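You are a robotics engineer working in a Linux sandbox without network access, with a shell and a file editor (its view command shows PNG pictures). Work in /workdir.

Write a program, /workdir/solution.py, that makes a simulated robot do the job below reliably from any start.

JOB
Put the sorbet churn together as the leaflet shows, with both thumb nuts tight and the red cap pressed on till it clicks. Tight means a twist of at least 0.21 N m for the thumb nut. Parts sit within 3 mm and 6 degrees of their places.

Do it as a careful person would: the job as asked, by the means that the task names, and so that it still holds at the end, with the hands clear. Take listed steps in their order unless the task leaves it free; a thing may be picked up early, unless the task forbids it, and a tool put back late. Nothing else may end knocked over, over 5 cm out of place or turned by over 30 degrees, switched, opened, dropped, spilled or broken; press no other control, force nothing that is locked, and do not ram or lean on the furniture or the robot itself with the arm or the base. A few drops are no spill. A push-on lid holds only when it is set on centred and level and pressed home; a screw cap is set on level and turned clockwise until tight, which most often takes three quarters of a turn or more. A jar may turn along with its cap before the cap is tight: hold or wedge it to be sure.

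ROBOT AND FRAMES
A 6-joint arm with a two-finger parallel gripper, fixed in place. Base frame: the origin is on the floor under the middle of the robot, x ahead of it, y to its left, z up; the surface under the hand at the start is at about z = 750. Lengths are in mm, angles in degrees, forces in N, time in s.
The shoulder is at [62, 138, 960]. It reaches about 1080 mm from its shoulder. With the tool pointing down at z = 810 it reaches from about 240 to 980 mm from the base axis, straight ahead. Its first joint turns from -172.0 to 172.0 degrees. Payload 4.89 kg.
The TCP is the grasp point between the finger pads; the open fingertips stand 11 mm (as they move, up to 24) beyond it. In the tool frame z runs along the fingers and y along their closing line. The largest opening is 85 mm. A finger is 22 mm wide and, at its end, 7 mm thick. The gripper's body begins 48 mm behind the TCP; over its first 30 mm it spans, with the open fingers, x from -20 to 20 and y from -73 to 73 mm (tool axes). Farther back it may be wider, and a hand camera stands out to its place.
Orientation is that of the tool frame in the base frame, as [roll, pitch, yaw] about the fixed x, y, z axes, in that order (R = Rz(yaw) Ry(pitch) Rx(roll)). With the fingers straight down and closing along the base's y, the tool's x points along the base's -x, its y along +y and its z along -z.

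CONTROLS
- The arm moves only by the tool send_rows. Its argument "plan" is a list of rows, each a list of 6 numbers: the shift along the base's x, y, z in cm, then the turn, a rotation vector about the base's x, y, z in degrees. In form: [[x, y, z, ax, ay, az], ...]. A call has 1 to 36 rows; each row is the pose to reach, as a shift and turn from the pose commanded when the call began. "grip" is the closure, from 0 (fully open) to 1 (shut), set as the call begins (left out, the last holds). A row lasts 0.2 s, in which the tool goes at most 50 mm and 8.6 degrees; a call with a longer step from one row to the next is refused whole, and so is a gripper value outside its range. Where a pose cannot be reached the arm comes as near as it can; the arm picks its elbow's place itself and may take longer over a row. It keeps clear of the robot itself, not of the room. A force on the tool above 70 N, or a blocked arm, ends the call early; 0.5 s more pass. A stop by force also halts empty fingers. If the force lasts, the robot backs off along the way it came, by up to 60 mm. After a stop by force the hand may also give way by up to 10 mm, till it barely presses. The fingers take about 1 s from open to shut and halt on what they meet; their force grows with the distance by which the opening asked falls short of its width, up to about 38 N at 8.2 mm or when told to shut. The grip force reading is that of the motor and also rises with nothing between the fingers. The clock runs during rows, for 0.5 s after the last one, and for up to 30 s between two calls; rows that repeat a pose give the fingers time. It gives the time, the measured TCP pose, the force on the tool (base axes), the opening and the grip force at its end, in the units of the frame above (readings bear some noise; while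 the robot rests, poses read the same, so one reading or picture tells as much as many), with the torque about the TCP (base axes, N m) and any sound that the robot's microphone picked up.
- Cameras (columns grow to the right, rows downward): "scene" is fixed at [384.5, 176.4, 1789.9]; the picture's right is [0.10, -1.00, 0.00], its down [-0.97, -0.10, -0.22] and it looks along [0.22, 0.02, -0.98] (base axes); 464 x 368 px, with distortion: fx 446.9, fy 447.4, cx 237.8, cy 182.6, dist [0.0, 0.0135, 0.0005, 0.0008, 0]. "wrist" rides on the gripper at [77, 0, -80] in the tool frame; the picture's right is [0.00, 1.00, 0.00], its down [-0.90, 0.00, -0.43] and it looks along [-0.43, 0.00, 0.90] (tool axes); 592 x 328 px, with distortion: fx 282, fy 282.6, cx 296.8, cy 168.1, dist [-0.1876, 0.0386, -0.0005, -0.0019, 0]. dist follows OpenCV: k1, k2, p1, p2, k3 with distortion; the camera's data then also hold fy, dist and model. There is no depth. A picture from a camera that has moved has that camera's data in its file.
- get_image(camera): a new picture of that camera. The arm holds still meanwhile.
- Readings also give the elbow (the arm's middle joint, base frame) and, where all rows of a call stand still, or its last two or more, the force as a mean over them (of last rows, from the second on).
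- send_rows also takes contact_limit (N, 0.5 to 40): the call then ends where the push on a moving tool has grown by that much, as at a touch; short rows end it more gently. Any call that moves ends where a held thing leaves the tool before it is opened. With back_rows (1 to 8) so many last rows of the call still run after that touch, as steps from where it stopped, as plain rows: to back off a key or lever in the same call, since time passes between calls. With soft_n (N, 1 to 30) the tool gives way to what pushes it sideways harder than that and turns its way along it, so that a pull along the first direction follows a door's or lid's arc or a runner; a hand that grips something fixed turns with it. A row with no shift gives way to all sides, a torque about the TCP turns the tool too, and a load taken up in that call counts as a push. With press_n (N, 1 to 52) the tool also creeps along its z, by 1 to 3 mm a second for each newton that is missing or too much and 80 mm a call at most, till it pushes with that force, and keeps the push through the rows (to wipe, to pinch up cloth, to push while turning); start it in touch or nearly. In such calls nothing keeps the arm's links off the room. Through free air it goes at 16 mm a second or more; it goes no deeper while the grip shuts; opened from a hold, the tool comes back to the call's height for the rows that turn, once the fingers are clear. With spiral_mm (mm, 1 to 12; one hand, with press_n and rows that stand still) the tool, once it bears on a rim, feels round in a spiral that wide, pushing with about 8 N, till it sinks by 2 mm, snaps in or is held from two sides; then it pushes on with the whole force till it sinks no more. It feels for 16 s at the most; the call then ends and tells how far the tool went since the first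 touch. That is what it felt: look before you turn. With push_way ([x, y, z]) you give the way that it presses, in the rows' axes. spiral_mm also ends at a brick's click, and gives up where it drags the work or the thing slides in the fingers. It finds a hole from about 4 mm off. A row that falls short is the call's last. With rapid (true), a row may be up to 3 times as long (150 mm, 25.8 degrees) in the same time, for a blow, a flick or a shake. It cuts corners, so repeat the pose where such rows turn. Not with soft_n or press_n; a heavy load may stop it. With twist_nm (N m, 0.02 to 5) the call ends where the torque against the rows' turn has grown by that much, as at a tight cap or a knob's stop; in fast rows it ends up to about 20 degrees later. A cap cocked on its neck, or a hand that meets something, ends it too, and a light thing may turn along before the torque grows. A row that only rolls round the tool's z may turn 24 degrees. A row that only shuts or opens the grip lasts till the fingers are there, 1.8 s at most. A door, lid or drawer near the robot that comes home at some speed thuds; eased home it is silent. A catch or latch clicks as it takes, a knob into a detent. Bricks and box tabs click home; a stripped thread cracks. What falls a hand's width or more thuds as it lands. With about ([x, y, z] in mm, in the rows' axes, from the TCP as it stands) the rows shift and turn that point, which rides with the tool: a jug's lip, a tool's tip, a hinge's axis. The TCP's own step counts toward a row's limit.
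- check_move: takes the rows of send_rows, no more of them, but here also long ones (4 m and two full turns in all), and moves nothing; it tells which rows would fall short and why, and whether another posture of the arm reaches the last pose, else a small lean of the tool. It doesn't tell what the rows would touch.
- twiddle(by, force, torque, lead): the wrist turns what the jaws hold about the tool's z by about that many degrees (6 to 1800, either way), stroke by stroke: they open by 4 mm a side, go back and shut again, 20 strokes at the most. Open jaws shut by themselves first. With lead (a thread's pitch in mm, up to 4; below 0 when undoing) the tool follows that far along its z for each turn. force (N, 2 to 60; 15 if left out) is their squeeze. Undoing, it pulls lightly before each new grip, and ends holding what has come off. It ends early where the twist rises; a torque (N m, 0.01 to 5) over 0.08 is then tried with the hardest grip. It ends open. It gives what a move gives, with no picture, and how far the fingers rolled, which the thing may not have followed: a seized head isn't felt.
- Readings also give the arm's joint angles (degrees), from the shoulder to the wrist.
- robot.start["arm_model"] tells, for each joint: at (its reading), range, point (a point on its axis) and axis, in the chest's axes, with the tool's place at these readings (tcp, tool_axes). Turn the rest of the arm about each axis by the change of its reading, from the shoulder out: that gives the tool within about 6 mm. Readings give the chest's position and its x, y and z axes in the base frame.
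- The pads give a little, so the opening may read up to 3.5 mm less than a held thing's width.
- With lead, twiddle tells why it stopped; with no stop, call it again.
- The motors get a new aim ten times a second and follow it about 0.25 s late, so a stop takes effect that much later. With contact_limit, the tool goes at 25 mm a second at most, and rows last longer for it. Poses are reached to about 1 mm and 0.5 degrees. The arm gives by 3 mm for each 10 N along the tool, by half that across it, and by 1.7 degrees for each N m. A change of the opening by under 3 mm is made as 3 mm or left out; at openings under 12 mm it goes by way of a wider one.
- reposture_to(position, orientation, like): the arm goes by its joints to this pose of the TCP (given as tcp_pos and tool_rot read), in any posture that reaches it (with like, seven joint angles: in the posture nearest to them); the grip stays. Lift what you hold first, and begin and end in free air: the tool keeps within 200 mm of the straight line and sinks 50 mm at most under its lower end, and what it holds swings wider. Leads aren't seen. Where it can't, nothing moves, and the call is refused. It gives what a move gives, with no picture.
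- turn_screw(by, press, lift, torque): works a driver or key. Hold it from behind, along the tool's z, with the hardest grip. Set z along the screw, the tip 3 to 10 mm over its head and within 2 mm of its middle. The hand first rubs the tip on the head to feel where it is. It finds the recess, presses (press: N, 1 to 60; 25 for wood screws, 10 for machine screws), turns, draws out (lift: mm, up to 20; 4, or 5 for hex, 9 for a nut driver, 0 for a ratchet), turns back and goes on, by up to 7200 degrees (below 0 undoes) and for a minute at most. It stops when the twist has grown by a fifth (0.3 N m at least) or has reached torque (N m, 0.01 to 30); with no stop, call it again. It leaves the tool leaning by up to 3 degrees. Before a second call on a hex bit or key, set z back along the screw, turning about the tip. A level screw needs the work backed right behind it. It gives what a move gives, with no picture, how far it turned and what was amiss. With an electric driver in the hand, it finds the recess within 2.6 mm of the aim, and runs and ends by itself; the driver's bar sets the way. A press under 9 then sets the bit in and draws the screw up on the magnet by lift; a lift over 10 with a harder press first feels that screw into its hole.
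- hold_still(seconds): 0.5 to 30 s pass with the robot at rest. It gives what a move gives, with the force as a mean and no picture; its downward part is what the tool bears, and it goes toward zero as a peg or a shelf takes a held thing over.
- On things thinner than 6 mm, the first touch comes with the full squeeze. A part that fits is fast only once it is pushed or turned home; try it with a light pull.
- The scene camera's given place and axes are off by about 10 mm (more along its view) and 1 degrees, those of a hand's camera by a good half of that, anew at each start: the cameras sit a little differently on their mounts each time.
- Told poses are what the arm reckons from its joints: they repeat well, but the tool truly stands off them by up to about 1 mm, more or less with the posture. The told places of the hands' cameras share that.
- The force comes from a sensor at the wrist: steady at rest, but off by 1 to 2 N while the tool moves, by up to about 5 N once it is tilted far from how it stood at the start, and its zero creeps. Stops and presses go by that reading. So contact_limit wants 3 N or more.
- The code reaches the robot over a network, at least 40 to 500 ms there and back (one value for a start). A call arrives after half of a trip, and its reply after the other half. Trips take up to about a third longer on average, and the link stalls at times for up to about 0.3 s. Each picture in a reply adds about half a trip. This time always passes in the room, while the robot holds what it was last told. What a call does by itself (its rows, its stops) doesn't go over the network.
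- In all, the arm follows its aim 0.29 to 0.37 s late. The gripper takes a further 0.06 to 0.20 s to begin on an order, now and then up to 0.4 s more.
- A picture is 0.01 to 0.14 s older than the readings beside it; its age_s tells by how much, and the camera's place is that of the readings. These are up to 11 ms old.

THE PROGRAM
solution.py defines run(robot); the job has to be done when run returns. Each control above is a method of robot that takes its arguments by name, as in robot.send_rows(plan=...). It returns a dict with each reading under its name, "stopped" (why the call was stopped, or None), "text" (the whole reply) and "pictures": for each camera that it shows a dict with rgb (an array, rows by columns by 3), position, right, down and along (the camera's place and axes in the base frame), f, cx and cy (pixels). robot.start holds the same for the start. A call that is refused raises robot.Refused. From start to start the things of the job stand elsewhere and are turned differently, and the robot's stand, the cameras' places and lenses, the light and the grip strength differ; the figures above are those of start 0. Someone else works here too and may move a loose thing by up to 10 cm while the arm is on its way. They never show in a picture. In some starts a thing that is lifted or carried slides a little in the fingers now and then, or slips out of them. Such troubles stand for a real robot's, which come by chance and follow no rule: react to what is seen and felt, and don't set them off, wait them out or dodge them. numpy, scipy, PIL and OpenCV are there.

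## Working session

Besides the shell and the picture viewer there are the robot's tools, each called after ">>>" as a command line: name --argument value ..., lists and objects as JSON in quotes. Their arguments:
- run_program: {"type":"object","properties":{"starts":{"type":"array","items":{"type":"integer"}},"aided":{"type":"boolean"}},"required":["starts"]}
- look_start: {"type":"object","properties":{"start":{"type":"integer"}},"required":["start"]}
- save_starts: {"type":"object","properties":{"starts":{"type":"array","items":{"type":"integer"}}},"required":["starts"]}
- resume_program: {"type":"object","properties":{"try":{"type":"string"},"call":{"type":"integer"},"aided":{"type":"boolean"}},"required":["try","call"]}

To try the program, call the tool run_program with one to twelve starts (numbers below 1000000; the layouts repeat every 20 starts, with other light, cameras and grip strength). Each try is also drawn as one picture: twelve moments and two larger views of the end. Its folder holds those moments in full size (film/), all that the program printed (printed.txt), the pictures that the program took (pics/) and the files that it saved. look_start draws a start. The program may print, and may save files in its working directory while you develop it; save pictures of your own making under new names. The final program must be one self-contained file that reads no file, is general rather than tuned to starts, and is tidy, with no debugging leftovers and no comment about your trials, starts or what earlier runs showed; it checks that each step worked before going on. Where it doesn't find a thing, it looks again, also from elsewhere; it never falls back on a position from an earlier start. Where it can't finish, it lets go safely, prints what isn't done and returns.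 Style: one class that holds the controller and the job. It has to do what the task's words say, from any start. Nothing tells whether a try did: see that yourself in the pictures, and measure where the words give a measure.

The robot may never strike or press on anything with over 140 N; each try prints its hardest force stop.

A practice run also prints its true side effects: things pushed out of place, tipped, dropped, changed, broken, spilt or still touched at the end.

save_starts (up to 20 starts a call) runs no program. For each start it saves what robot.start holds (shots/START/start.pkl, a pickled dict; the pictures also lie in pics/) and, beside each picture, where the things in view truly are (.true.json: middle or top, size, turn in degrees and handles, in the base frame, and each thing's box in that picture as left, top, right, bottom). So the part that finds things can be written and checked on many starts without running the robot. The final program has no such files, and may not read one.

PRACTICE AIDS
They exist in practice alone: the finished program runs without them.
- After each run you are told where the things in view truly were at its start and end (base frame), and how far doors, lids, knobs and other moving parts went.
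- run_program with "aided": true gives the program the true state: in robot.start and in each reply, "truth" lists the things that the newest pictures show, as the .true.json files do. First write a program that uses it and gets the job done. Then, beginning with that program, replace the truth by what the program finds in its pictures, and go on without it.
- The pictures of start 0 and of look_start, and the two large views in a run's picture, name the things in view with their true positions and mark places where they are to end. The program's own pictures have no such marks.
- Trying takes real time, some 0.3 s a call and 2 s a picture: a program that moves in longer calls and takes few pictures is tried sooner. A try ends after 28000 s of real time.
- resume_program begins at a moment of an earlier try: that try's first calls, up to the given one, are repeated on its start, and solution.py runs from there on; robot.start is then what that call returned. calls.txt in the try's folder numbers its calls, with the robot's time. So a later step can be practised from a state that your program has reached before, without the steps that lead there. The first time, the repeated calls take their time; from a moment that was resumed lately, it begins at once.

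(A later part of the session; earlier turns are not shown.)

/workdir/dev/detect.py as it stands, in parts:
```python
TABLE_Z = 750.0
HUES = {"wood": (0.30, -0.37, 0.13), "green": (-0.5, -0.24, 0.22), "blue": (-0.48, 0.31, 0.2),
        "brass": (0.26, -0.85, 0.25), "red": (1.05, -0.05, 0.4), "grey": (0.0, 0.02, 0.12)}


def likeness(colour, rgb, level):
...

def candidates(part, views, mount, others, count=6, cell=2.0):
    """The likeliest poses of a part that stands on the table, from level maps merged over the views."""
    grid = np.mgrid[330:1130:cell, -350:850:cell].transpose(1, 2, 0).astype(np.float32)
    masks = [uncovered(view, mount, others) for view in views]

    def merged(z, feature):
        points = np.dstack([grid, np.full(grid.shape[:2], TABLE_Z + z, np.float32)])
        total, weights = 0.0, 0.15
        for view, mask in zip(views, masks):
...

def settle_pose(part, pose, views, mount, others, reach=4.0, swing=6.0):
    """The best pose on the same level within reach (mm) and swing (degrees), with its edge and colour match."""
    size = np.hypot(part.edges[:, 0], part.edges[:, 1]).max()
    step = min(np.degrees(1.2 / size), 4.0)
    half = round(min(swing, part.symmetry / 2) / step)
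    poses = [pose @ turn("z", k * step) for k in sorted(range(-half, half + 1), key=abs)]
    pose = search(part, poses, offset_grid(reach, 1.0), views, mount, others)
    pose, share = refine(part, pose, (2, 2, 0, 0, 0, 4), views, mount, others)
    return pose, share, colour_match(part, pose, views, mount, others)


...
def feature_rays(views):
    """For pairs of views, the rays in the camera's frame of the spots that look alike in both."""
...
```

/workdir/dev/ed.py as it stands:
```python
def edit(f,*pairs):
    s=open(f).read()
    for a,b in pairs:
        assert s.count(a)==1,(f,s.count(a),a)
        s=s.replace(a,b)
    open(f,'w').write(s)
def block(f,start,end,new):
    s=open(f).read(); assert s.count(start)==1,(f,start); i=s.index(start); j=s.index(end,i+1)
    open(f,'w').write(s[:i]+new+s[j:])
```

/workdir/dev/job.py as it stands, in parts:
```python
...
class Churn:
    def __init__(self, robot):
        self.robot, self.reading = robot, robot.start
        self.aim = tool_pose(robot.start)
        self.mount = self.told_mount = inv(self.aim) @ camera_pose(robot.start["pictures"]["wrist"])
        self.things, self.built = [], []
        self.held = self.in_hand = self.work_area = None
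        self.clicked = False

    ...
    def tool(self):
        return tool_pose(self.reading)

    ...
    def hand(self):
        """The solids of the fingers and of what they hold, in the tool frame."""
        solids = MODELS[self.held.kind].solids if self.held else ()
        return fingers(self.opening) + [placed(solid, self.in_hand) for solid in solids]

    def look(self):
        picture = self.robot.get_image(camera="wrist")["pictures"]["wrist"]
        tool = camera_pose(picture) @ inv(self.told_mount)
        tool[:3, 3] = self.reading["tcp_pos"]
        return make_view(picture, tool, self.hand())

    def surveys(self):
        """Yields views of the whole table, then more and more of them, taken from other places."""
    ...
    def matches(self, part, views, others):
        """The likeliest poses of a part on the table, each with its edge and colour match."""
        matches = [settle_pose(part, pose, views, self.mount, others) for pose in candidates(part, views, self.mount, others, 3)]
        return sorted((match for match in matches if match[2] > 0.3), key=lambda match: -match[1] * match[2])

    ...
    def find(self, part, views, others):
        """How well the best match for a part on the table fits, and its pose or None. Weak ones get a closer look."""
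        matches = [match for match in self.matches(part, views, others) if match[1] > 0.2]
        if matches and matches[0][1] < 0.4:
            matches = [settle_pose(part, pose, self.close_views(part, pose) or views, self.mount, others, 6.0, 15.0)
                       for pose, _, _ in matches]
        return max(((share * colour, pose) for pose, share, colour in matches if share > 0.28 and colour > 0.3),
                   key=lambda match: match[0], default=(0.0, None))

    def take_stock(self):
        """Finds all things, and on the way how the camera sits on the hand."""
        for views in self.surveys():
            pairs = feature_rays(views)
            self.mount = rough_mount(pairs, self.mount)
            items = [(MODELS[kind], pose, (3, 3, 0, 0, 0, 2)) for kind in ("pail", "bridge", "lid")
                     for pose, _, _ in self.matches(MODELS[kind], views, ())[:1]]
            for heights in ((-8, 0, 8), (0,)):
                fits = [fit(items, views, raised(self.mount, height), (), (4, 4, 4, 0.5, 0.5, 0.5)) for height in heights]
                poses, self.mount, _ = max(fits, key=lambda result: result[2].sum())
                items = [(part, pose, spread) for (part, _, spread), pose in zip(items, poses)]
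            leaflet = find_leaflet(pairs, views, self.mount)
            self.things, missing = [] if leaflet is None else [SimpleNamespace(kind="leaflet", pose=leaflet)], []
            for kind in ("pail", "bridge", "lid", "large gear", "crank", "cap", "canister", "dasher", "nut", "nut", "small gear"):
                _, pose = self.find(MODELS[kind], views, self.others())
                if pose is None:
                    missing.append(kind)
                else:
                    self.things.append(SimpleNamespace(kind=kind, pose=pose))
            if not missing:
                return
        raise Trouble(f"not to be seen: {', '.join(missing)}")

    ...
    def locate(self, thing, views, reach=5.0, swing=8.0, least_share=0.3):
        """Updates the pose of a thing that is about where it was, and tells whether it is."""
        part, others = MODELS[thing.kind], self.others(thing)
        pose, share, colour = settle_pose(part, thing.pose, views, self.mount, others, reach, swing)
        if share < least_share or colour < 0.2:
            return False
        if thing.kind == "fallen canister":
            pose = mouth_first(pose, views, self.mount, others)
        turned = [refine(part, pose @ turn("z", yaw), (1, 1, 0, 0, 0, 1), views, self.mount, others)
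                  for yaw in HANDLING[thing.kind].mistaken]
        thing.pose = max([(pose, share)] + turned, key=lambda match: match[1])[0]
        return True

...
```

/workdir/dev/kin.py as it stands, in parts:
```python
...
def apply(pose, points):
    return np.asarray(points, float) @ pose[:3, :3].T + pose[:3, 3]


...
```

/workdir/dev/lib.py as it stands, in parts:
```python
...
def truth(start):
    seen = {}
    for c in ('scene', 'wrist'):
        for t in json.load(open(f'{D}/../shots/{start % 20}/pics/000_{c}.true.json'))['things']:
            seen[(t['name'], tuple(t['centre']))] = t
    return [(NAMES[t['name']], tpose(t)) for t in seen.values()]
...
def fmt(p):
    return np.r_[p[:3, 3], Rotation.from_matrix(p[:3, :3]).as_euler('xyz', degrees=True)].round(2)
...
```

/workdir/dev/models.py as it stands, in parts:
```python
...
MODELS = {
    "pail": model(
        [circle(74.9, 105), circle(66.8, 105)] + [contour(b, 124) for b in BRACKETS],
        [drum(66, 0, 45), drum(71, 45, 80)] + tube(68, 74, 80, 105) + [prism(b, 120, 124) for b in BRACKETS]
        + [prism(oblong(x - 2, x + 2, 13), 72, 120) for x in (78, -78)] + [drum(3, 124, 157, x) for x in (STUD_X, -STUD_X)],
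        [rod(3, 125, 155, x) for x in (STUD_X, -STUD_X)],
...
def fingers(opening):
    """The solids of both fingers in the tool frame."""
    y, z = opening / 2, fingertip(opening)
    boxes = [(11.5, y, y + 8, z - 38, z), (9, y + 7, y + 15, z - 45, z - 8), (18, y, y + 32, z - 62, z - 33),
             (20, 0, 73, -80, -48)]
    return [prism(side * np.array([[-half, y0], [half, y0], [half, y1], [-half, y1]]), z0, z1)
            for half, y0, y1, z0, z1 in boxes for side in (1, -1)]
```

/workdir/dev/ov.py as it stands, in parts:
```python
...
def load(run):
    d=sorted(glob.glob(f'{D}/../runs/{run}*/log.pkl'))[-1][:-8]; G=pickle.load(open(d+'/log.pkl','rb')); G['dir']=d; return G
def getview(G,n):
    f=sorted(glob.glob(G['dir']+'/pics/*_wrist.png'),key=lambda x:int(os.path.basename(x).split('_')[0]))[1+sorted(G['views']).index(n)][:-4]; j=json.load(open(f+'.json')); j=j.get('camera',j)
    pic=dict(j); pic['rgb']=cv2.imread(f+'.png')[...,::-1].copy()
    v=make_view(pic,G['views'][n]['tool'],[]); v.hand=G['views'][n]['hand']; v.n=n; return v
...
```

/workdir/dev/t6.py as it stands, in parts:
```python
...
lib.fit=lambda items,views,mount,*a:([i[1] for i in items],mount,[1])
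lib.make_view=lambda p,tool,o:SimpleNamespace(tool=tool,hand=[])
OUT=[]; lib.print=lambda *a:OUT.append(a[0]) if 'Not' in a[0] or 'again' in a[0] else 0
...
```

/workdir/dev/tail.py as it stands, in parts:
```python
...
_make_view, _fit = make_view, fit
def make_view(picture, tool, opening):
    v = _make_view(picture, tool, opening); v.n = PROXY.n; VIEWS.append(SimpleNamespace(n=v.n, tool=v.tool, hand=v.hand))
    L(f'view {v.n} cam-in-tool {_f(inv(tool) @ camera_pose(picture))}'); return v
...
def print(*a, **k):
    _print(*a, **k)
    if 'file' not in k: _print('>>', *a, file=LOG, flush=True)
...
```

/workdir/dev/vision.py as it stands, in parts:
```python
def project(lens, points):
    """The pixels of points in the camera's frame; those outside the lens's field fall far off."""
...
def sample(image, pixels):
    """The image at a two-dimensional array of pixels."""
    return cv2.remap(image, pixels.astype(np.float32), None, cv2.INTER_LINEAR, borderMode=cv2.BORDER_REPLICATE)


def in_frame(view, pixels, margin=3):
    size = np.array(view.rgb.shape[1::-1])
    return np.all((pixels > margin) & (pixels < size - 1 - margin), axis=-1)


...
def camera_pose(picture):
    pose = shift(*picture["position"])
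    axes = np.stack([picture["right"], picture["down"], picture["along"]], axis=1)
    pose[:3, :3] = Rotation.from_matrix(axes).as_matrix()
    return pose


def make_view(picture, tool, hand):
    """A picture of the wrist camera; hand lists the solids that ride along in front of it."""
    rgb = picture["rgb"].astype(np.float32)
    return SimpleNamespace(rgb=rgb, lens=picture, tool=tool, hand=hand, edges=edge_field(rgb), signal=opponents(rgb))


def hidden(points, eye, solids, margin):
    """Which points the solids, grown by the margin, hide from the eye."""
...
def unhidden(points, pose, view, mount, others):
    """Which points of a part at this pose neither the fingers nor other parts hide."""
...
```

>>> run_program --starts '[62,65,74,77,78,79]'

```text
start 62: the program ran to its end; ended at 1348 s after 480 calls; force stops 0; side effects: none; picture: runs/029_start62/film.png
truly, at the start (base frame, mm): churn pail middle [767.0, 278.0, 828.0], turned -90.0 degrees; churn canister middle [779.0, 437.0, 800.0], turned 175.0 degrees; churn dasher middle [907.0, 502.0, 825.0], turned 65.0 degrees; canister lid middle [629.0, 497.0, 762.0], turned -101.0 degrees; gear bridge middle [652.0, 289.0, 773.0], turned -89.0 degrees; large gear middle [709.0, 46.0, 760.0], turned -68.0 degrees; small gear middle [883.0, 363.0, 778.0], turned -36.0 degrees; churn crank middle [600.0, 42.0, 772.0], turned -51.0 degrees; thumb nut middle [595.0, 153.0, 758.0], turned -51.0 degrees; thumb nut middle [684.0, -65.0, 758.0], turned -82.0 degrees; shaft cap middle [802.0, -1.0, 757.0], turned -61.0 degrees
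truly, at the end (base frame, mm): churn pail middle [767.0, 278.0, 828.0], turned -89.0 degrees; churn canister middle [768.0, 279.0, 814.0], turned 147.0 degrees; canister lid middle [767.0, 279.0, 869.0], turned -113.0 degrees; gear bridge middle [768.0, 279.0, 898.0], turned -89.0 degrees; large gear middle [767.0, 280.0, 901.0], turned -87.0 degrees; small gear middle [769.0, 234.0, 919.0], turned 91.0 degrees; churn crank middle [770.0, 207.0, 949.0], turned -89.0 degrees; thumb nut middle [765.0, 366.0, 899.0], turned -15.0 degrees; thumb nut middle [769.0, 191.0, 899.0], turned -9.0 degrees; shaft cap middle [767.0, 280.0, 918.0], turned -29.0 degrees
Trying again: the small gear is not where it was.
The churn is put together.

start 65: the program ran to its end; ended at 1057 s after 391 calls; force stops 0; side effects: none; picture: runs/029_start65/film.png
truly, at the start (base frame, mm): churn pail middle [625.0, 310.0, 828.0], turned -90.0 degrees; churn canister middle [624.0, 499.0, 800.0], turned -78.0 degrees; churn dasher middle [769.0, 633.0, 825.0], turned 61.0 degrees; canister lid middle [490.0, 595.0, 762.0], turned 19.0 degrees; gear bridge middle [489.0, 366.0, 773.0], turned -79.0 degrees; large gear middle [479.0, 97.0, 760.0], turned -167.0 degrees; small gear middle [658.0, 149.0, 778.0], turned -5.0 degrees; churn crank middle [690.0, 50.0, 772.0], turned -89.0 degrees; thumb nut middle [571.0, 119.0, 758.0], turned 159.0 degrees; thumb nut middle [488.0, 186.0, 758.0], turned -104.0 degrees; shaft cap middle [579.0, 65.0, 757.0], turned 72.0 degrees
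truly, at the end (base frame, mm): churn pail middle [625.0, 310.0, 828.0], turned -90.0 degrees; churn canister middle [624.0, 310.0, 814.0], turned -92.0 degrees; canister lid middle [625.0, 311.0, 869.0], turned -10.0 degrees; gear bridge middle [625.0, 310.0, 898.0], turned -90.0 degrees; large gear middle [625.0, 311.0, 901.0], turned -89.0 degrees; small gear middle [625.0, 265.0, 919.0], turned -179.0 degrees; churn crank middle [625.0, 238.0, 949.0], turned -89.0 degrees; thumb nut middle [625.0, 222.0, 899.0], turned -161.0 degrees; thumb nut middle [624.0, 398.0, 899.0], turned -68.0 degrees; shaft cap middle [625.0, 311.0, 918.0], turned 94.0 degrees
The churn is put together.

start 74: the program ran to its end; ended at 1103 s after 369 calls; force stops 0; side effects: none; picture: runs/029_start74/film.png
truly, at the start (base frame, mm): churn pail middle [716.0, 288.0, 828.0], turned 1.0 degrees; churn canister middle [905.0, 478.0, 800.0], turned -101.0 degrees; churn dasher middle [599.0, 509.0, 825.0], turned 175.0 degrees; canister lid middle [762.0, 466.0, 762.0], turned 163.0 degrees; gear bridge middle [550.0, 301.0, 773.0], turned 81.0 degrees; large gear middle [767.0, 75.0, 760.0], turned -36.0 degrees; small gear middle [532.0, -26.0, 778.0], turned 45.0 degrees; churn crank middle [730.0, -26.0, 772.0], turned 121.0 degrees; thumb nut middle [600.0, 50.0, 758.0], turned 76.0 degrees; thumb nut middle [657.0, 163.0, 758.0], turned -4.0 degrees; shaft cap middle [581.0, -77.0, 757.0], turned -160.0 degrees
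truly, at the end (base frame, mm): churn pail middle [716.0, 289.0, 828.0], turned 0.0 degrees; churn canister middle [716.0, 289.0, 814.0], turned 50.0 degrees; canister lid middle [716.0, 288.0, 869.0], turned 147.0 degrees; gear bridge middle [715.0, 289.0, 898.0], turned -180.0 degrees; large gear middle [716.0, 288.0, 901.0], turned 0.0 degrees; small gear middle [671.0, 289.0, 919.0], turned 90.0 degrees; churn crank middle [644.0, 288.0, 949.0], turned 180.0 degrees; thumb nut middle [628.0, 288.0, 899.0], turned 77.0 degrees; thumb nut middle [804.0, 289.0, 899.0], turned -133.0 degrees; shaft cap middle [716.0, 288.0, 918.0], turned -115.0 degrees
The churn is put together.

start 77: the program ran to its end; ended at 197 s after 53 calls; force stops 0; side effects: none; picture: runs/029_start77/film.png
truly, at the start (base frame, mm): churn pail middle [697.0, 107.0, 828.0], turned -92.0 degrees; churn canister middle [847.0, 334.0, 800.0], turned -101.0 degrees; churn dasher middle [724.0, 334.0, 825.0], turned -46.0 degrees; canister lid middle [685.0, 456.0, 762.0], turned 84.0 degrees; gear bridge middle [568.0, 192.0, 773.0], turned -99.0 degrees; large gear middle [799.0, -57.0, 760.0], turned 98.0 degrees; small gear middle [564.0, -98.0, 778.0], turned -139.0 degrees; churn crank middle [673.0, -168.0, 772.0], turned 106.0 degrees; thumb nut middle [546.0, -4.0, 758.0], turned -153.0 degrees; thumb nut middle [603.0, -36.0, 758.0], turned 172.0 degrees; shaft cap middle [724.0, -24.0, 757.0], turned -119.0 degrees
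truly, at the end (base frame, mm): churn pail middle [697.0, 107.0, 828.0], turned -92.0 degrees; churn canister middle [847.0, 334.0, 800.0], turned -101.0 degrees; churn dasher middle [724.0, 334.0, 825.0], turned -46.0 degrees; canister lid middle [685.0, 456.0, 762.0], turned 84.0 degrees; gear bridge middle [568.0, 192.0, 773.0], turned -99.0 degrees; large gear middle [799.0, -57.0, 760.0], turned 98.0 degrees; small gear middle [564.0, -98.0, 778.0], turned -139.0 degrees; churn crank middle [673.0, -168.0, 772.0], turned 106.0 degrees; thumb nut middle [546.0, -4.0, 758.0], turned -153.0 degrees; thumb nut middle [603.0, -36.0, 758.0], turned 172.0 degrees; shaft cap middle [724.0, -24.0, 757.0], turned -119.0 degrees
Not done: not to be seen: canister, nut, nut, small gear. Not fitted: bridge, lid, large gear, crank, cap, dasher.

start 78: the program ran to its end; ended at 1135 s after 423 calls; force stops 0; side effects: none; picture: runs/029_start78/film.png
truly, at the start (base frame, mm): churn pail middle [763.0, 267.0, 828.0], turned -97.0 degrees; churn canister middle [879.0, 569.0, 800.0], turned 21.0 degrees; churn dasher middle [698.0, 455.0, 825.0], turned -172.0 degrees; canister lid middle [557.0, 484.0, 762.0], turned -156.0 degrees; gear bridge middle [620.0, 290.0, 773.0], turned -83.0 degrees; large gear middle [565.0, 103.0, 760.0], turned 57.0 degrees; small gear middle [774.0, 123.0, 778.0], turned -102.0 degrees; churn crank middle [667.0, 83.0, 772.0], turned 168.0 degrees; thumb nut middle [613.0, -72.0, 758.0], turned 17.0 degrees; thumb nut middle [766.0, 34.0, 758.0], turned 120.0 degrees; shaft cap middle [678.0, -11.0, 757.0], turned -141.0 degrees
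truly, at the end (base frame, mm): churn pail middle [762.0, 267.0, 828.0], turned -96.0 degrees; churn canister middle [762.0, 268.0, 814.0], turned -165.0 degrees; canister lid middle [763.0, 267.0, 869.0], turned -172.0 degrees; gear bridge middle [763.0, 267.0, 898.0], turned -96.0 degrees; large gear middle [762.0, 267.0, 901.0], turned 85.0 degrees; small gear middle [758.0, 222.0, 919.0], turned 85.0 degrees; churn crank middle [756.0, 195.0, 949.0], turned -95.0 degrees; thumb nut middle [753.0, 180.0, 899.0], turned 79.0 degrees; thumb nut middle [771.0, 355.0, 899.0], turned 172.0 degrees; shaft cap middle [763.0, 267.0, 918.0], turned -116.0 degrees
Trying again: the dasher has slipped out of the fingers.
Trying again: the large gear has slipped out of the fingers.
The churn is put together.

start 79: the program ran to its end; ended at 1112 s after 371 calls; force stops 0; side effects: none; picture: runs/029_start79/film.png
truly, at the start (base frame, mm): churn pail middle [665.0, 251.0, 828.0], turned -93.0 degrees; churn canister middle [815.0, 414.0, 800.0], turned -30.0 degrees; churn dasher middle [768.0, 539.0, 825.0], turned 111.0 degrees; canister lid middle [508.0, 411.0, 762.0], turned 156.0 degrees; gear bridge middle [530.0, 211.0, 773.0], turned -99.0 degrees; large gear middle [708.0, 91.0, 760.0], turned 17.0 degrees; small gear middle [624.0, 29.0, 778.0], turned 177.0 degrees; churn crank middle [442.0, -41.0, 772.0], turned 93.0 degrees; thumb nut middle [599.0, 115.0, 758.0], turned -5.0 degrees; thumb nut middle [565.0, -15.0, 758.0], turned 97.0 degrees; shaft cap middle [579.0, -57.0, 757.0], turned -79.0 degrees
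truly, at the end (base frame, mm): churn pail middle [664.0, 251.0, 828.0], turned -92.0 degrees; churn canister middle [664.0, 252.0, 814.0], turned -32.0 degrees; canister lid middle [664.0, 252.0, 869.0], turned 138.0 degrees; gear bridge middle [664.0, 252.0, 898.0], turned -92.0 degrees; large gear middle [664.0, 252.0, 901.0], turned 87.0 degrees; small gear middle [663.0, 207.0, 919.0], turned -91.0 degrees; churn crank middle [663.0, 180.0, 949.0], turned -91.0 degrees; thumb nut middle [667.0, 339.0, 899.0], turned -164.0 degrees; thumb nut middle [661.0, 164.0, 899.0], turned -133.0 degrees; shaft cap middle [664.0, 252.0, 918.0], turned -52.0 degrees
The churn is put together.
```

```bash
cd /workdir/dev && grep -E '^(fit|view 2 )' ../runs/029_start77/log.txt | cut -c1-125 | sed -E 's/ 750.0 0.0 0.0//; s/ d=[^ ]*//' | awk 'NR<=62' ; cat ov.py
```

```text
view 2 cam-in-tool 77.2 -0.4 -79.3 -25.5 0.0 90.0
fit0 pail v[12, 14, 16] 696.4 106.7 87.6 s=0.42
fit1 pail v[12, 14, 16] 679.1 108.7 76.4 s=0.24
fit2 pail v[12, 14, 16] 716.2 108.0 100.6 s=0.24
fit3 bridge v[12, 14, 16] 566.9 190.9 80.6 s=0.37
fit4 bridge v[12, 14, 16] 563.5 170.3 80.4 s=0.25
fit5 bridge v[12, 14, 16] 570.3 212.8 80.7 s=0.26
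fit6 lid v[12, 14, 16] 683.3 454.8 0.0 s=0.55
fit7 lid v[12, 14, 16] 689.8 471.9 0.0 s=0.16
fit8 lid v[12, 14, 16] 668.4 467.0 0.0 s=0.15
fit9 mount 82.3 -0.5 -81.6 -25.5 -0.1 89.8 s=0.70,0.66,0.77
fit10 mount 82.3 -0.5 -81.6 -25.5 -0.1 89.8 s=0.70,0.66,0.77
fit11 mount 82.4 -0.5 -81.5 -25.5 -0.1 89.8 s=0.70,0.66,0.77
fit12 mount 82.4 -0.5 -81.6 -25.5 -0.1 89.8 s=0.70,0.66,0.77
fit13 pail v[12, 14, 16] 697.1 107.0 87.7 s=0.70
fit14 pail v[12, 14, 16] 680.8 108.6 77.1 s=0.26
fit15 pail v[12, 14, 16] 716.7 108.3 100.6 s=0.25
fit16 bridge v[12, 14, 16] 568.5 191.9 80.9 s=0.66
fit17 bridge v[12, 14, 16] 571.4 209.8 -99.1 s=0.46
fit18 bridge v[12, 14, 16] 565.7 174.0 80.9 s=0.45
fit19 lid v[12, 14, 16] 685.0 455.9 0.0 s=0.77
fit20 lid v[12, 14, 16] 691.4 472.5 0.0 s=0.18
fit21 lid v[12, 14, 16] 700.6 439.6 0.0 s=0.11
fit22 large gear v[12, 14, 16] 799.2 -57.2 37.8 s=0.62
fit23 large gear v[12, 14, 16] 776.3 -54.7 78.5 s=0.18
fit24 large gear v[12, 14, 16] 796.9 -34.9 75.1 s=0.21
fit25 crank v[12, 14, 16] 680.8 -193.8 105.8 s=0.71
fit26 crank v[12, 14, 16] 669.3 -149.9 -80.8 s=0.29
fit27 crank v[12, 14, 16] 682.5 -218.8 102.3 s=0.25
fit28 cap v[12, 14, 16] 723.9 -23.9 0.0 s=0.79
fit29 cap v[12, 14, 16] 474.0 -136.3 0.0 s=0.22
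fit30 cap v[12, 14, 16] 819.3 -331.9 0.0 s=0.19
fit31 canister v[12, 14, 16] 375.7 26.2 0.0 s=0.15
fit32 canister v[12, 14, 16] 419.5 -150.8 0.0 s=0.14
fit33 canister v[12, 14, 16] 526.4 -216.0 0.0 s=0.11
fit34 dasher v[12, 14, 16] 724.3 334.6 44.5 s=0.58
fit35 dasher v[12, 14, 16] 396.4 -288.7 18.3 s=0.12
fit36 dasher v[12, 14, 16] 389.3 -239.7 86.0 s=0.12
fit37 nut v[12, 14, 16] 787.9 -328.3 32.8 s=0.16
fit38 nut v[12, 14, 16] 903.8 -290.8 20.5 s=0.18
fit39 nut v[12, 14, 16] 789.6 -242.9 24.7 s=0.17
fit40 nut v[12, 14, 16] 787.9 -328.3 32.8 s=0.16
fit41 nut v[12, 14, 16] 903.8 -290.8 20.5 s=0.18
fit42 nut v[12, 14, 16] 789.6 -242.9 24.7 s=0.17
fit43 small gear v[12, 14, 16] 395.6 -306.3 -0.0 s=0.23
fit44 small gear v[12, 14, 16] 380.5 -233.7 0.1 s=0.16
fit45 small gear v[12, 14, 16] 564.2 -97.8 40.0 s=0.49
fit46 small gear v[18] 398.6 -307.0 -0.1 s=0.08
fit47 pail v[30, 32, 34] 696.8 107.3 87.7 s=0.66
fit48 pail v[30, 32, 34] 679.0 109.3 76.2 s=0.24
fit49 pail v[30, 32, 34] 713.0 108.1 98.4 s=0.23
fit50 bridge v[30, 32, 34] 568.4 191.9 81.0 s=0.69
fit51 bridge v[30, 32, 34] 571.2 210.0 81.0 s=0.46
fit52 bridge v[30, 32, 34] 565.6 174.3 -99.0 s=0.47
fit53 lid v[30, 32, 34] 684.8 456.0 0.0 s=0.78
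fit54 lid v[30, 32, 34] 687.0 473.8 0.0 s=0.16
fit55 lid v[30, 32, 34] 701.3 438.5 0.0 s=0.14
fit56 mount 82.7 -0.5 -81.6 -25.5 -0.1 89.8 s=0.70,0.69,0.78
fit57 mount 82.7 -0.5 -81.6 -25.5 -0.1 89.8 s=0.70,0.69,0.78
fit58 mount 82.7 -0.5 -81.5 -25.6 -0.1 89.8 s=0.70,0.69,0.78
fit59 mount 82.7 -0.5 -81.6 -25.5 -0.1 89.8 s=0.70,0.69,0.78
fit60 pail v[30, 32, 34] 697.0 107.2 87.7 s=0.70
from lib import *
import re
def load(run):
    d=sorted(glob.glob(f'{D}/../runs/{run}*/log.pkl'))[-1][:-8]; G=pickle.load(open(d+'/log.pkl','rb')); G['dir']=d; return G
def getview(G,n):
    f=sorted(glob.glob(G['dir']+'/pics/*_wrist.png'),key=lambda x:int(os.path.basename(x).split('_')[0]))[1+sorted(G['views']).index(n)][:-4]; j=json.load(open(f+'.json')); j=j.get('camera',j)
    pic=dict(j); pic['rgb']=cv2.imread(f+'.png')[...,::-1].copy()
    v=make_view(pic,G['views'][n]['tool'],[]); v.hand=G['views'][n]['hand']; v.n=n; return v
def show(G,k,full=False,out=420,size=None):
    F=G['fits'][k]; v=getview(G,F['views'][-1]); v.hand=F['hands'][0]
    items=[(p or n,q) for n,p,q in zip(F['names'],F['parts'],F['poses'])]
    return overlay(v,F['mount'],items,[o for o in F['others'] if not any(np.allclose(o[1],b) for b in F['before'])],size=size,out=out)
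if __name__=='__main__':
    G=load(sys.argv[1]); ims=[]
    for a in sys.argv[2:]:
        if a[0]=='v': ims.append(getview(G,int(a[1:])).rgb[::-1,::-1].astype(np.uint8))
        else: ims.append(show(G,int(a),out=500))
    mont(ims,2 if len(ims) in (2,4) or sys.argv[2][0]=='v' else 3,f'{D}/../pics/a.png')
```

```bash
cd /workdir/dev && python3 - <<'EOF'
import cv2,glob,numpy as np
fs=sorted(glob.glob('../runs/029_start77/pics/*wrist.png'))[1:9]
ims=[cv2.resize(cv2.imread(f),None,fx=0.62,fy=0.62,interpolation=cv2.INTER_AREA) for f in fs]; ims.append(ims[0]*0)
cv2.imwrite('../pics/a.png',np.vstack([np.hstack(ims[i:i+3]) for i in (0,3,6)]))
EOF
```

```text
(no output)
```

View /workdir/pics/a.png

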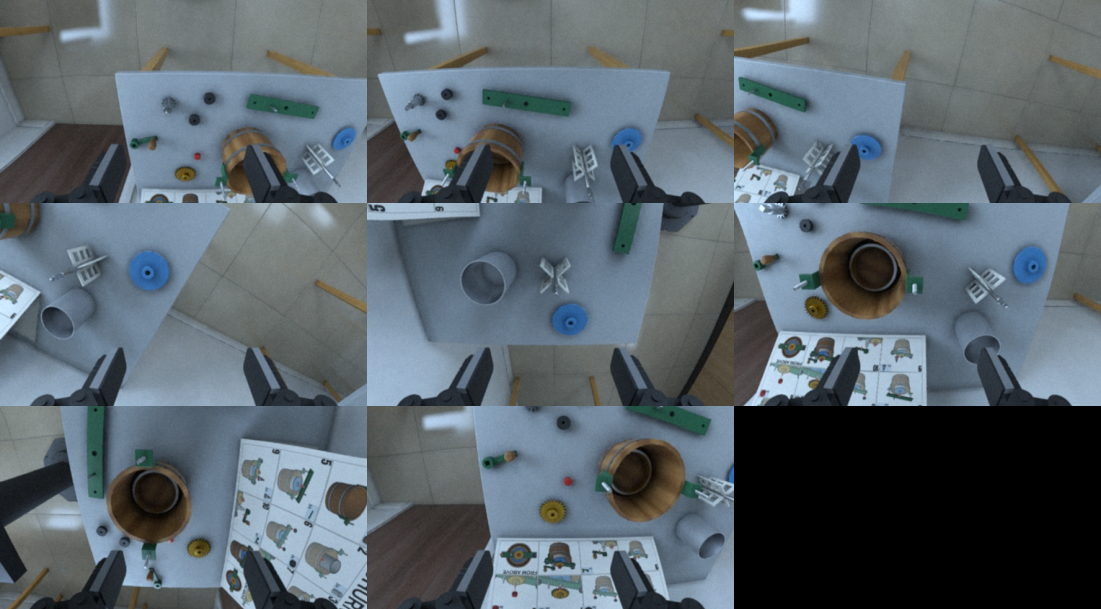

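```bash
cd /workdir/dev && cat > t28.py <<'EOF'
from ov import *
def chroma(px): l=np.log(px+12); return np.median(np.c_[l[:,0]-l[:,1],l[:,2]-l[:,1]],axis=0)
runs={}
for d in sorted(glob.glob('../runs/0[12]*/log.pkl')):
    r=d.split('/')[-2]; runs.setdefault(int(r.split('start')[1]),[]).append(r)
rows=[]
grid=np.c_[np.mgrid[520:800:8,0:480:8].reshape(2,-1).T,np.full(35*60,750.)]
for st,rs in sorted(runs.items()):
    for r in rs[::-1]:
        G=load(r); M=[F for F in G['fits'] if len(F['names'])==3]
        if len(G['views'])>=8 and M and min(G['views'])<4: break
    else: continue
    mount=M[3 if len(M)>3 else -1]['mount']; views=[getview(G,n) for n in sorted(G['views'])[:8]]
    for v in views: v.hand=fingers(85)
    tab=[]
    for v in views:
        px=project(v.lens,apply(inv(v.tool@mount),grid)); tab.append(sample(v.rgb,px[in_frame(v,px)][None])[0] if in_frame(v,px).any() else np.zeros((0,3)))
    tab=np.vstack(tab); T=truth(st); cols={}
    for k,p in T:
        for c,pts in MODELS[k].colours:
            if c=='busy': continue
            for v in views:
                tc=inv(v.tool@mount)@p; seen=unhidden(pts,p,v,mount,[o for o in T if o[1] is not p and o[0]!='leaflet'])&~hidden(pts,inv(tc)[:3,3],MODELS[k].solids,-1.5)
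                if seen.any(): cols.setdefault((k,c),[]).append(sample(v.rgb,project(v.lens,apply(tc,pts[seen]))[None])[0])
    rows.append((st,tab,{k:np.vstack(v) for k,v in cols.items()}))
pickle.dump(rows,open('colours.pkl','wb'))
print(' | '.join(f'{st}: {np.median(t,axis=0).round().astype(int)}' for st,t,_ in rows))
for mode in ('raw','balanced'):
    print(mode)
    for key in sorted(rows[0][2]):
        a=np.array([chroma(c[key]*(1 if mode=='raw' else np.median(t[:,1])/np.median(t,axis=0))) for _,t,c in rows if key in c])
        print('  ',key,a.mean(0).round(2),'sd',a.std(0).round(3),'max dev',np.linalg.norm(a-a.mean(0),axis=1).max().round(2))
EOF
python3 t28.py
```

```text
0: [112 120 135] | 1: [101 101 101] | 2: [125 120 126] | 3: [197 187 190] | 5: [130 129 134] | 6: [148 149 152] | 8: [147 148 153] | 10: [101  99 109] | 12: [114 112 121] | 16: [123 116 114] | 19: [117 111 108] | 21: [113 106 109] | 24: [130 127 136] | 26: [146 135 138] | 27: [138 133 136] | 28: [157 147 147] | 29: [213 191 177] | 31: [110 106 109] | 33: [129 132 142] | 37: [ 97  98 110] | 38: [131 130 133] | 39: [109 100 104] | 40: [ 96  96 106] | 42: [130 123 130] | 43: [150 138 141] | 44: [133 129 136] | 45: [126 124 131] | 47: [126 130 142] | 50: [ 97 100 112] | 52: [110 108 117] | 53: [130 130 140] | 54: [124 115 121] | 55: [121 124 136] | 56: [117 113 117] | 60: [111 105 109] | 61: [112 113 114] | 62: [140 133 133] | 63: [124 121 128] | 64: [127 120 126] | 65: [105 102 111] | 71: [131 132 142] | 74: [120 119 124] | 77: [ 96 111 130] | 78: [132 133 147] | 79: [112 107 106]
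raw
   ('bridge', 'green') [-0.55 -0.24] sd [0.046 0.041] max dev 0.14
   ('canister', 'grey') [-0.02  0.08] sd [0.035 0.032] max dev 0.16
   ('cap', 'red') [ 1.02 -0.03] sd [0.078 0.048] max dev 0.33
   ('crank', 'green') [-0.47 -0.21] sd [0.05  0.047] max dev 0.19
   ('crank', 'wood') [ 0.29 -0.3 ] sd [0.042 0.051] max dev 0.23
   ('dasher', 'grey') [0.   0.01] sd [0.034 0.035] max dev 0.17
   ('large gear', 'brass') [ 0.25 -0.87] sd [0.035 0.044] max dev 0.16
   ('lid', 'blue') [-0.5   0.34] sd [0.046 0.034] max dev 0.14
   ('nut', 'black') [-0.01  0.06] sd [0.04  0.037] max dev 0.17
   ('pail', 'green') [-0.51 -0.22] sd [0.045 0.044] max dev 0.17
   ('pail', 'wood') [ 0.3  -0.34] sd [0.042 0.05 ] max dev 0.25
   ('small gear', 'grey') [-0.01  0.05] sd [0.035 0.033] max dev 0.17
balanced
   ('bridge', 'green') [-0.57 -0.28] sd [0.045 0.02 ] max dev 0.15
   ('canister', 'grey') [-0.04  0.04] sd [0.023 0.025] max dev 0.09
   ('cap', 'red') [ 1.   -0.07] sd [0.07  0.028] max dev 0.22
   ('crank', 'green') [-0.49 -0.25] sd [0.049 0.031] max dev 0.17
   ('crank', 'wood') [ 0.27 -0.34] sd [0.032 0.035] max dev 0.13
   ('dasher', 'grey') [-0.02 -0.03] sd [0.027 0.029] max dev 0.1
   ('large gear', 'brass') [ 0.23 -0.91] sd [0.027 0.032] max dev 0.1
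   ('lid', 'blue') [-0.51  0.3 ] sd [0.043 0.026] max dev 0.15
   ('nut', 'black') [-0.03  0.02] sd [0.025 0.023] max dev 0.09
   ('pail', 'green') [-0.52 -0.26] sd [0.044 0.022] max dev 0.13
   ('pail', 'wood') [ 0.28 -0.38] sd [0.026 0.025] max dev 0.12
   ('small gear', 'grey') [-0.03  0.01] sd [0.024 0.025] max dev 0.08
```

```bash
cd /workdir/dev && python3 - <<'EOF'
from ed import *
edit('detect.py',('''HUES = {"wood": (0.30, -0.37, 0.13), "green": (-0.5, -0.24, 0.22), "blue": (-0.48, 0.31, 0.2),
        "brass": (0.26, -0.85, 0.25), "red": (1.05, -0.05, 0.4), "grey": (0.0, 0.02, 0.12)}

''','''HUES = {"wood": (0.28, -0.37, 0.13), "green": (-0.53, -0.26, 0.22), "blue": (-0.51, 0.3, 0.2),
        "brass": (0.23, -0.9, 0.25), "red": (1.02, -0.07, 0.4), "grey": (-0.03, 0.01, 0.12)}


def white_balance(views, mount):
    """The gains of red, green and blue that make the middle of the table look grey in the views."""
    table, colours = np.array(list(product(range(520, 800, 8), range(0, 480, 8), [TABLE_Z]))), []
    for view in views:
        pixels = project(view.lens, apply(inv(view.tool @ mount), table))
        colours.append(sample(view.rgb, pixels[None])[0, in_frame(view, pixels)])
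    colour = np.median(np.vstack(colours), axis=0) + 1
    return colour[1] / colour

'''))
edit('vision.py',('''def make_view(picture, tool, hand):
    """A picture of the wrist camera; hand lists the solids that ride along in front of it."""
    rgb = picture["rgb"].astype(np.float32)
''','''def make_view(picture, tool, hand, gains):
    """A picture of the wrist camera; hand lists the solids that ride along in front of it."""
    rgb = (picture["rgb"] * gains).astype(np.float32)
'''))
edit('job.py',('''        self.things, self.built = [], []
''','''        self.things, self.built, self.gains = [], [], np.ones(3)
'''),('return make_view(picture, tool, self.hand())','return make_view(picture, tool, self.hand(), self.gains)'),
('''        for views in self.surveys():
            pairs = feature_rays(views)
''','''        for views in self.surveys():
            gains = white_balance(views, self.mount)
            self.gains *= gains
            for view in views:
                view.rgb *= gains
            pairs = feature_rays(views)
'''),('and on the way how the camera sits on the hand."""','and on the way the colour of the light and how the camera sits on the hand."""'))
edit('tail.py',('def make_view(picture, tool, opening):\n    v = _make_view(picture, tool, opening)','def make_view(picture, tool, opening, gains):\n    v = _make_view(picture, tool, opening, gains)'))
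edit('ov.py',("G['views'][n]['tool'],[])","G['views'][n]['tool'],[],1)"))
edit('t6.py',("lambda p,tool,o:","lambda p,tool,o,g:"))
EOF
grep -n "make_view" t19.py
cat > t29.py <<'EOF'
# offline take_stock on saved surveys: t29.py part parts [noise]
from ov import *
import lib
part,parts=int(sys.argv[1]),int(sys.argv[2]); noise=float(sys.argv[3]) if len(sys.argv)>3 else 0
runs={}
for d in sorted(glob.glob('../runs/0[1-9]*/log.pkl')):
    r=d.split('/')[-2]; runs.setdefault(int(r.split('start')[1]),[]).append(r)
for st,rs in sorted(runs.items())[part::parts]:
    for r in rs[::-1]:
        G=load(r)
        if len(G['views'])>=8 and [F for F in G['fits'] if len(F['names'])==3] and min(G['views'])<4: break
    else: continue
    views=[getview(G,n) for n in sorted(G['views'])[:8]]
    if noise:
        rng=np.random.default_rng(st); g=np.exp(rng.normal(0,0.1,3))*0.7
        views=[make_view({**v.lens,'rgb':(cv2.GaussianBlur(v.rgb,(0,0),0.6)*g+rng.normal(0,noise,v.rgb.shape)).clip(0,255).round()},v.tool,[],1) for v in views]
    for v in views: v.hand=fingers(85)
    c=Churn.__new__(Churn); c.held=None; c.things=[]; c.gains=np.ones(3); c.mount=inv(views[0].tool)@camera_pose(views[0].lens)
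    c.surveys=lambda:iter([views]); close=[]; c.close_views=lambda p,q:close.append(1) or []
    ms=[]; f0=c.find
    def find(p,v,o):
        r=f0(p,v,o); ms.append(r[0]); return r
    c.find=find
    try: c.take_stock(); msg=''
    except Trouble as e: msg=str(e)
    T=truth(st); bad=[]
    for t in c.things:
        if t.kind!='leaflet':
            e=min([np.linalg.norm(p[:2,3]-t.pose[:2,3]) for k,p in T if k==t.kind] or [-1])
            if e>4: bad.append(f'{t.kind} {e:.0f}')
    print(st,f'min merit {min(ms):.2f}@{int(np.argmin(ms))} close {len(close)}','' if any(t.kind=='leaflet' for t in c.things) else 'NOLEAF',msg,*bad,flush=True)
EOF
nproc; for i in 0 1 2 3; do OMP_NUM_THREADS=1 python3 t29.py $i 4 > /tmp/o$i 2>&1 & done; wait; cat /tmp/o[0-3] | sort -n | paste -sd'|' | sed 's/min merit //g; s/  */ /g'
```

```text
2
Still running in the background as job /tmp/bash_jobs.1000/8e5af13d2448 (pid 19105).
```

```bash
cat /tmp/bash_jobs.1000/8e5af13d2448/std{out,err}
```

```text
2
0 0.45@6 close 0 |1 0.45@6 close 0 |2 0.00@7 close 3 not to be seen: dasher|3 0.50@7 close 0 |5 0.38@10 close 0 |6 0.51@10 close 0 |8 0.47@9 close 0 |10 0.37@10 close 0 |12 0.53@7 close 0 |16 0.51@10 close 0 |19 0.48@4 close 0 |21 0.50@10 close 0 |24 0.40@10 close 0 |26 0.44@6 close 0 |27 0.45@6 close 0 |28 0.44@7 close 0 |29 0.51@6 close 0 |31 0.44@10 close 0 |33 0.49@7 close 0 |37 0.51@9 close 0 |38 0.38@10 close 0 |39 0.53@10 close 0 |40 0.43@7 close 0 |42 0.00@7 close 1 not to be seen: dasher|43 0.34@6 close 0 |44 0.25@10 close 2 |45 0.37@10 close 1 |47 0.52@6 close 0 |50 0.48@7 close 0 |52 0.43@7 close 0 |53 0.41@7 close 0 |54 0.52@6 close 0 |55 0.48@7 close 0 |56 0.36@6 close 1 |60 0.42@7 close 0 |61 0.44@9 close 0 |62 0.24@10 close 2 small gear 808|63 0.42@6 close 0 |64 0.50@6 close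 0 |65 0.30@10 close 1 |71 0.41@10 close 0 |74 0.49@6 close 0 |77 0.44@10 close 0 |78 0.33@10 close 1 |79 0.44@9 close 0 
```

```bash
cd /workdir/dev && grep -E '^(fit[0-9]+ (small gear|dasher)|>>|== (close|look|pick small|calib))' ../runs/029_start62/log.txt | sed -E 's/ 750.0 0.0 0.0//; s/ d=[^ ]*//' | cut -c1-90 | head -48
```

```text
fit34 dasher v[12, 14, 16] 907.9 501.6 64.5 s=0.53
fit35 dasher v[12, 14, 16] 900.6 490.3 46.8 s=0.31
fit36 dasher v[12, 14, 16] 875.0 519.2 62.1 s=0.19
fit43 small gear v[12, 14, 16] 406.8 -290.3 10.3 s=0.29
fit44 small gear v[12, 14, 16] 874.8 353.7 41.2 s=0.23
fit45 small gear v[12, 14, 16] 612.3 50.1 69.0 s=0.16
== close_views
fit46 small gear v[18] 405.6 -290.5 10.9 s=0.11
== close_views
fit47 small gear v[21] 875.5 353.8 41.3 s=0.23
fit82 dasher v[34, 36, 38] 907.6 501.3 64.7 s=0.53
fit83 dasher v[34, 36, 38] 873.0 521.6 60.0 s=0.21
fit84 dasher v[34, 36, 38] 895.1 487.3 36.9 s=0.24
fit91 small gear v[34, 36, 38] 883.0 362.2 55.6 s=0.46
fit92 small gear v[34, 36, 38] 406.6 -290.2 10.7 s=0.25
fit93 small gear v[34, 36, 38] 857.2 363.2 18.6 s=0.22
== calibrate
fit151 dasher v[95] 907.2 501.1 65.1 s=0.60
fit152 dasher v[95] 907.2 501.1 65.1 s=0.61
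fit153 dasher v[97] 907.5 500.3 65.4 s=0.57
fit154 dasher v[95, 97] 907.3 500.6 65.5 s=0.55
fit163 dasher v[127] 766.9 279.0 767.4 0.0 0.0 -88.4 s=0.39
fit173 dasher v[142] 767.1 279.0 767.5 0.0 0.0 -88.1 s=0.48
fit263 dasher v[308] 767.2 279.4 767.5 0.0 0.0 -87.6 s=0.48
fit276 dasher v[335] 766.9 279.0 767.5 0.0 0.0 -87.5 s=0.44
== pick small gear
fit280 small gear v[355] 883.2 361.6 54.7 s=0.45
fit281 small gear v[355] 883.3 361.6 84.6 s=0.38
fit282 small gear v[355] 883.3 361.7 114.6 s=0.38
fit283 small gear v[355] 883.3 361.6 54.5 s=0.44
fit284 small gear v[355] 883.3 361.6 84.5 s=0.39
fit285 small gear v[355] 883.3 361.7 114.4 s=0.39
fit286 small gear v[357] 881.6 365.6 54.7 s=0.09
>> Trying again: the small gear is not where it was.
== look_again small gear
fit288 small gear v[370, 372, 374] 882.2 360.9 54.1 s=0.08
fit290 small gear v[370, 372, 374] 406.5 -289.2 10.6 s=0.24
fit291 small gear v[370, 372, 374] 938.8 351.1 27.8 s=0.19
fit292 small gear v[370, 372, 374] 612.2 50.3 9.8 s=0.18
== close_views
fit293 small gear v[376] 408.8 -289.1 10.7 s=0.09
fit295 small gear v[388, 390, 392] 881.7 361.1 53.7 s=0.09
fit297 small gear v[388, 390, 392] 936.6 350.9 19.6 s=0.20
fit298 small gear v[388, 390, 392] 406.5 -289.5 10.0 s=0.21
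fit299 small gear v[388, 390, 392] 613.3 57.3 70.1 s=0.16
== close_views
fit300 small gear v[394] 942.2 352.5 19.5 s=0.24
== close_views
```

```bash
cd /workdir/dev && cat > t30.py <<'EOF'
from ov import *
G=load('029_start62')
def getb(ns):
    vs=[getview(G,n) for n in ns]; return vs
for k in (44,291,297):
    F=G['fits'][k]; vs=getb(F['views']); g=white_balance(vs,F['mount'])
    for v in vs: v.rgb*=g
    part=MODELS['small gear']
    cs=candidates(part,vs,F['mount'],F['others'],6); print(k,len(vs),[fmt(c)[[0,1]].round() for c in cs])
    for reach,swing in ((4,6),(12,6),(12,15)):
        t=time.time(); r=[settle_pose(part,c,vs,F['mount'],F['others'],reach,swing) for c in cs if c[0,3]>850]
        print('  ',reach,swing,[(fmt(p)[[0,1,5]].round(),round(s,2),round(c,2)) for p,s,c in r],round(time.time()-t,1))
for k in (47,300):
    F=G['fits'][k]; vs=getb(F['views'])
    for reach,swing in ((6,15),(14,15),(14,45)):
        p,s,c=settle_pose(part,G['fits'][k-3]['poses'][0],vs,F['mount'],F['others'],reach,swing); print(k,reach,swing,fmt(p)[[0,1,5]].round(),round(s,2),round(c,2))
EOF
python3 t30.py | sed 's/array//g; s/np.float64//g'; python3 ov.py 029_start62 44 47 300 && python3 -c "
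import cv2;a=cv2.imread('/workdir/pics/a.png');cv2.imwrite('/workdir/pics/a.png',cv2.resize(a,None,fx=.6,fy=.6,interpolation=cv2.INTER_AREA))"
```

```text
44 8 [([ 406., -290.]), ([874., 352.]), ([614.,  54.]), ([894., 364.]), ([684., -34.]), ([596.,  72.])]
   4 6 [(([875., 354.,  41.]), (0.23), np.float32(0.78)), (([888., 364.,  19.]), (0.26), np.float32(0.85))] 0.9
   12 6 [(([875., 354.,  41.]), (0.23), np.float32(0.78)), (([886., 365.,  20.]), (0.32), np.float32(0.82))] 1.1
   12 15 [(([875., 354.,  41.]), (0.23), np.float32(0.78)), (([886., 365.,  20.]), (0.32), np.float32(0.82))] 1.6
291 8 [([ 408., -290.]), ([938., 352.]), ([614.,  54.]), ([594.,  90.]), ([962., 364.]), ([596.,  68.])]
   4 6 [(([939., 351.,  28.]), (0.19), np.float32(0.91)), (([955., 360.,  20.]), (0.26), np.float32(0.89))] 0.9
   12 6 [(([939., 351.,  28.]), (0.19), np.float32(0.91)), (([952., 358.,  21.]), (0.32), np.float32(0.89))] 1.1
   12 15 [(([939., 351.,  28.]), (0.19), np.float32(0.91)), (([952., 358.,  21.]), (0.32), np.float32(0.89))] 1.6
297 16 [([938., 354.]), ([ 408., -290.]), ([614.,  58.]), ([962., 362.]), ([596.,  72.]), ([592.,  94.])]
   4 6 [(([937., 351.,  20.]), (0.2), np.float32(0.93)), (([961., 362.,  21.]), (0.2), np.float32(0.9))] 1.8
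   12 6 [(([937., 351.,  20.]), (0.2), np.float32(0.93)), (([952., 358.,  23.]), (0.3), np.float32(0.91))] 2.0
   12 15 [(([937., 351.,  20.]), (0.2), np.float32(0.93)), (([952., 358.,  23.]), (0.3), np.float32(0.91))] 2.8
47 6 15 [876. 354.  41.] 0.23 0.72
47 14 15 [883. 362.  54.] 0.51 0.72
47 14 45 [883. 362.  54.] 0.51 0.72
300 6 15 [942. 352.  20.] 0.24 0.74
300 14 15 [952. 356.  20.] 0.31 0.74
300 14 45 [952. 356.  20.] 0.31 0.74
```

View /workdir/pics/a.png

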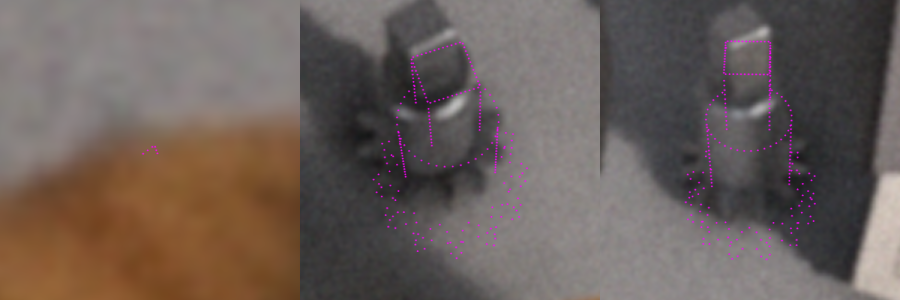

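```bash
cd /workdir/dev && python3 - <<'EOF'
from ed import *
edit('job.py',('''        matches = [settle_pose(part, pose, views, self.mount, others) for pose in candidates(part, views, self.mount, others, 3)]
''','''        matches = [settle_pose(part, pose, views, self.mount, others, 12.0, 6.0)
                   for pose in candidates(part, views, self.mount, others)]
'''),('others, 6.0, 15.0)','others, 14.0, 30.0)'))
edit('detect.py',('others, count=6, cell=2.0','others, count=4, cell=2.0'),('others, reach=4.0, swing=6.0)','others, reach, swing)'))
edit('t29.py',("sorted(runs.items())[part::parts]","[x for x in sorted(runs.items()) if x[0] in map(int,os.environ.get('ST',str(x[0])).split())][part::parts]"),("print(st,f'min","print(st,f'{time.process_time():.0f}s min"))
EOF
for i in 0 1; do ST="2 42 44 45 56 62 65 78 43 10" OMP_NUM_THREADS=1 python3 t29.py $i 2 > /tmp/o$i 2>&1 & done; wait; cat /tmp/o[01] | sort -n | paste -sd'|' | sed 's/min merit //g; s/  */ /g'
```

```text
2 78s 0.00@7 close 3 not to be seen: dasher|10 70s 0.37@10 close 0 |42 156s 0.34@7 close 1 dasher 10|43 144s 0.34@6 close 0 |44 227s 0.25@10 close 2 |45 212s 0.37@10 close 1 |56 295s 0.36@6 close 2 |62 286s 0.26@10 close 3 |65 367s 0.30@10 close 1 |78 357s 0.33@10 close 1 
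```

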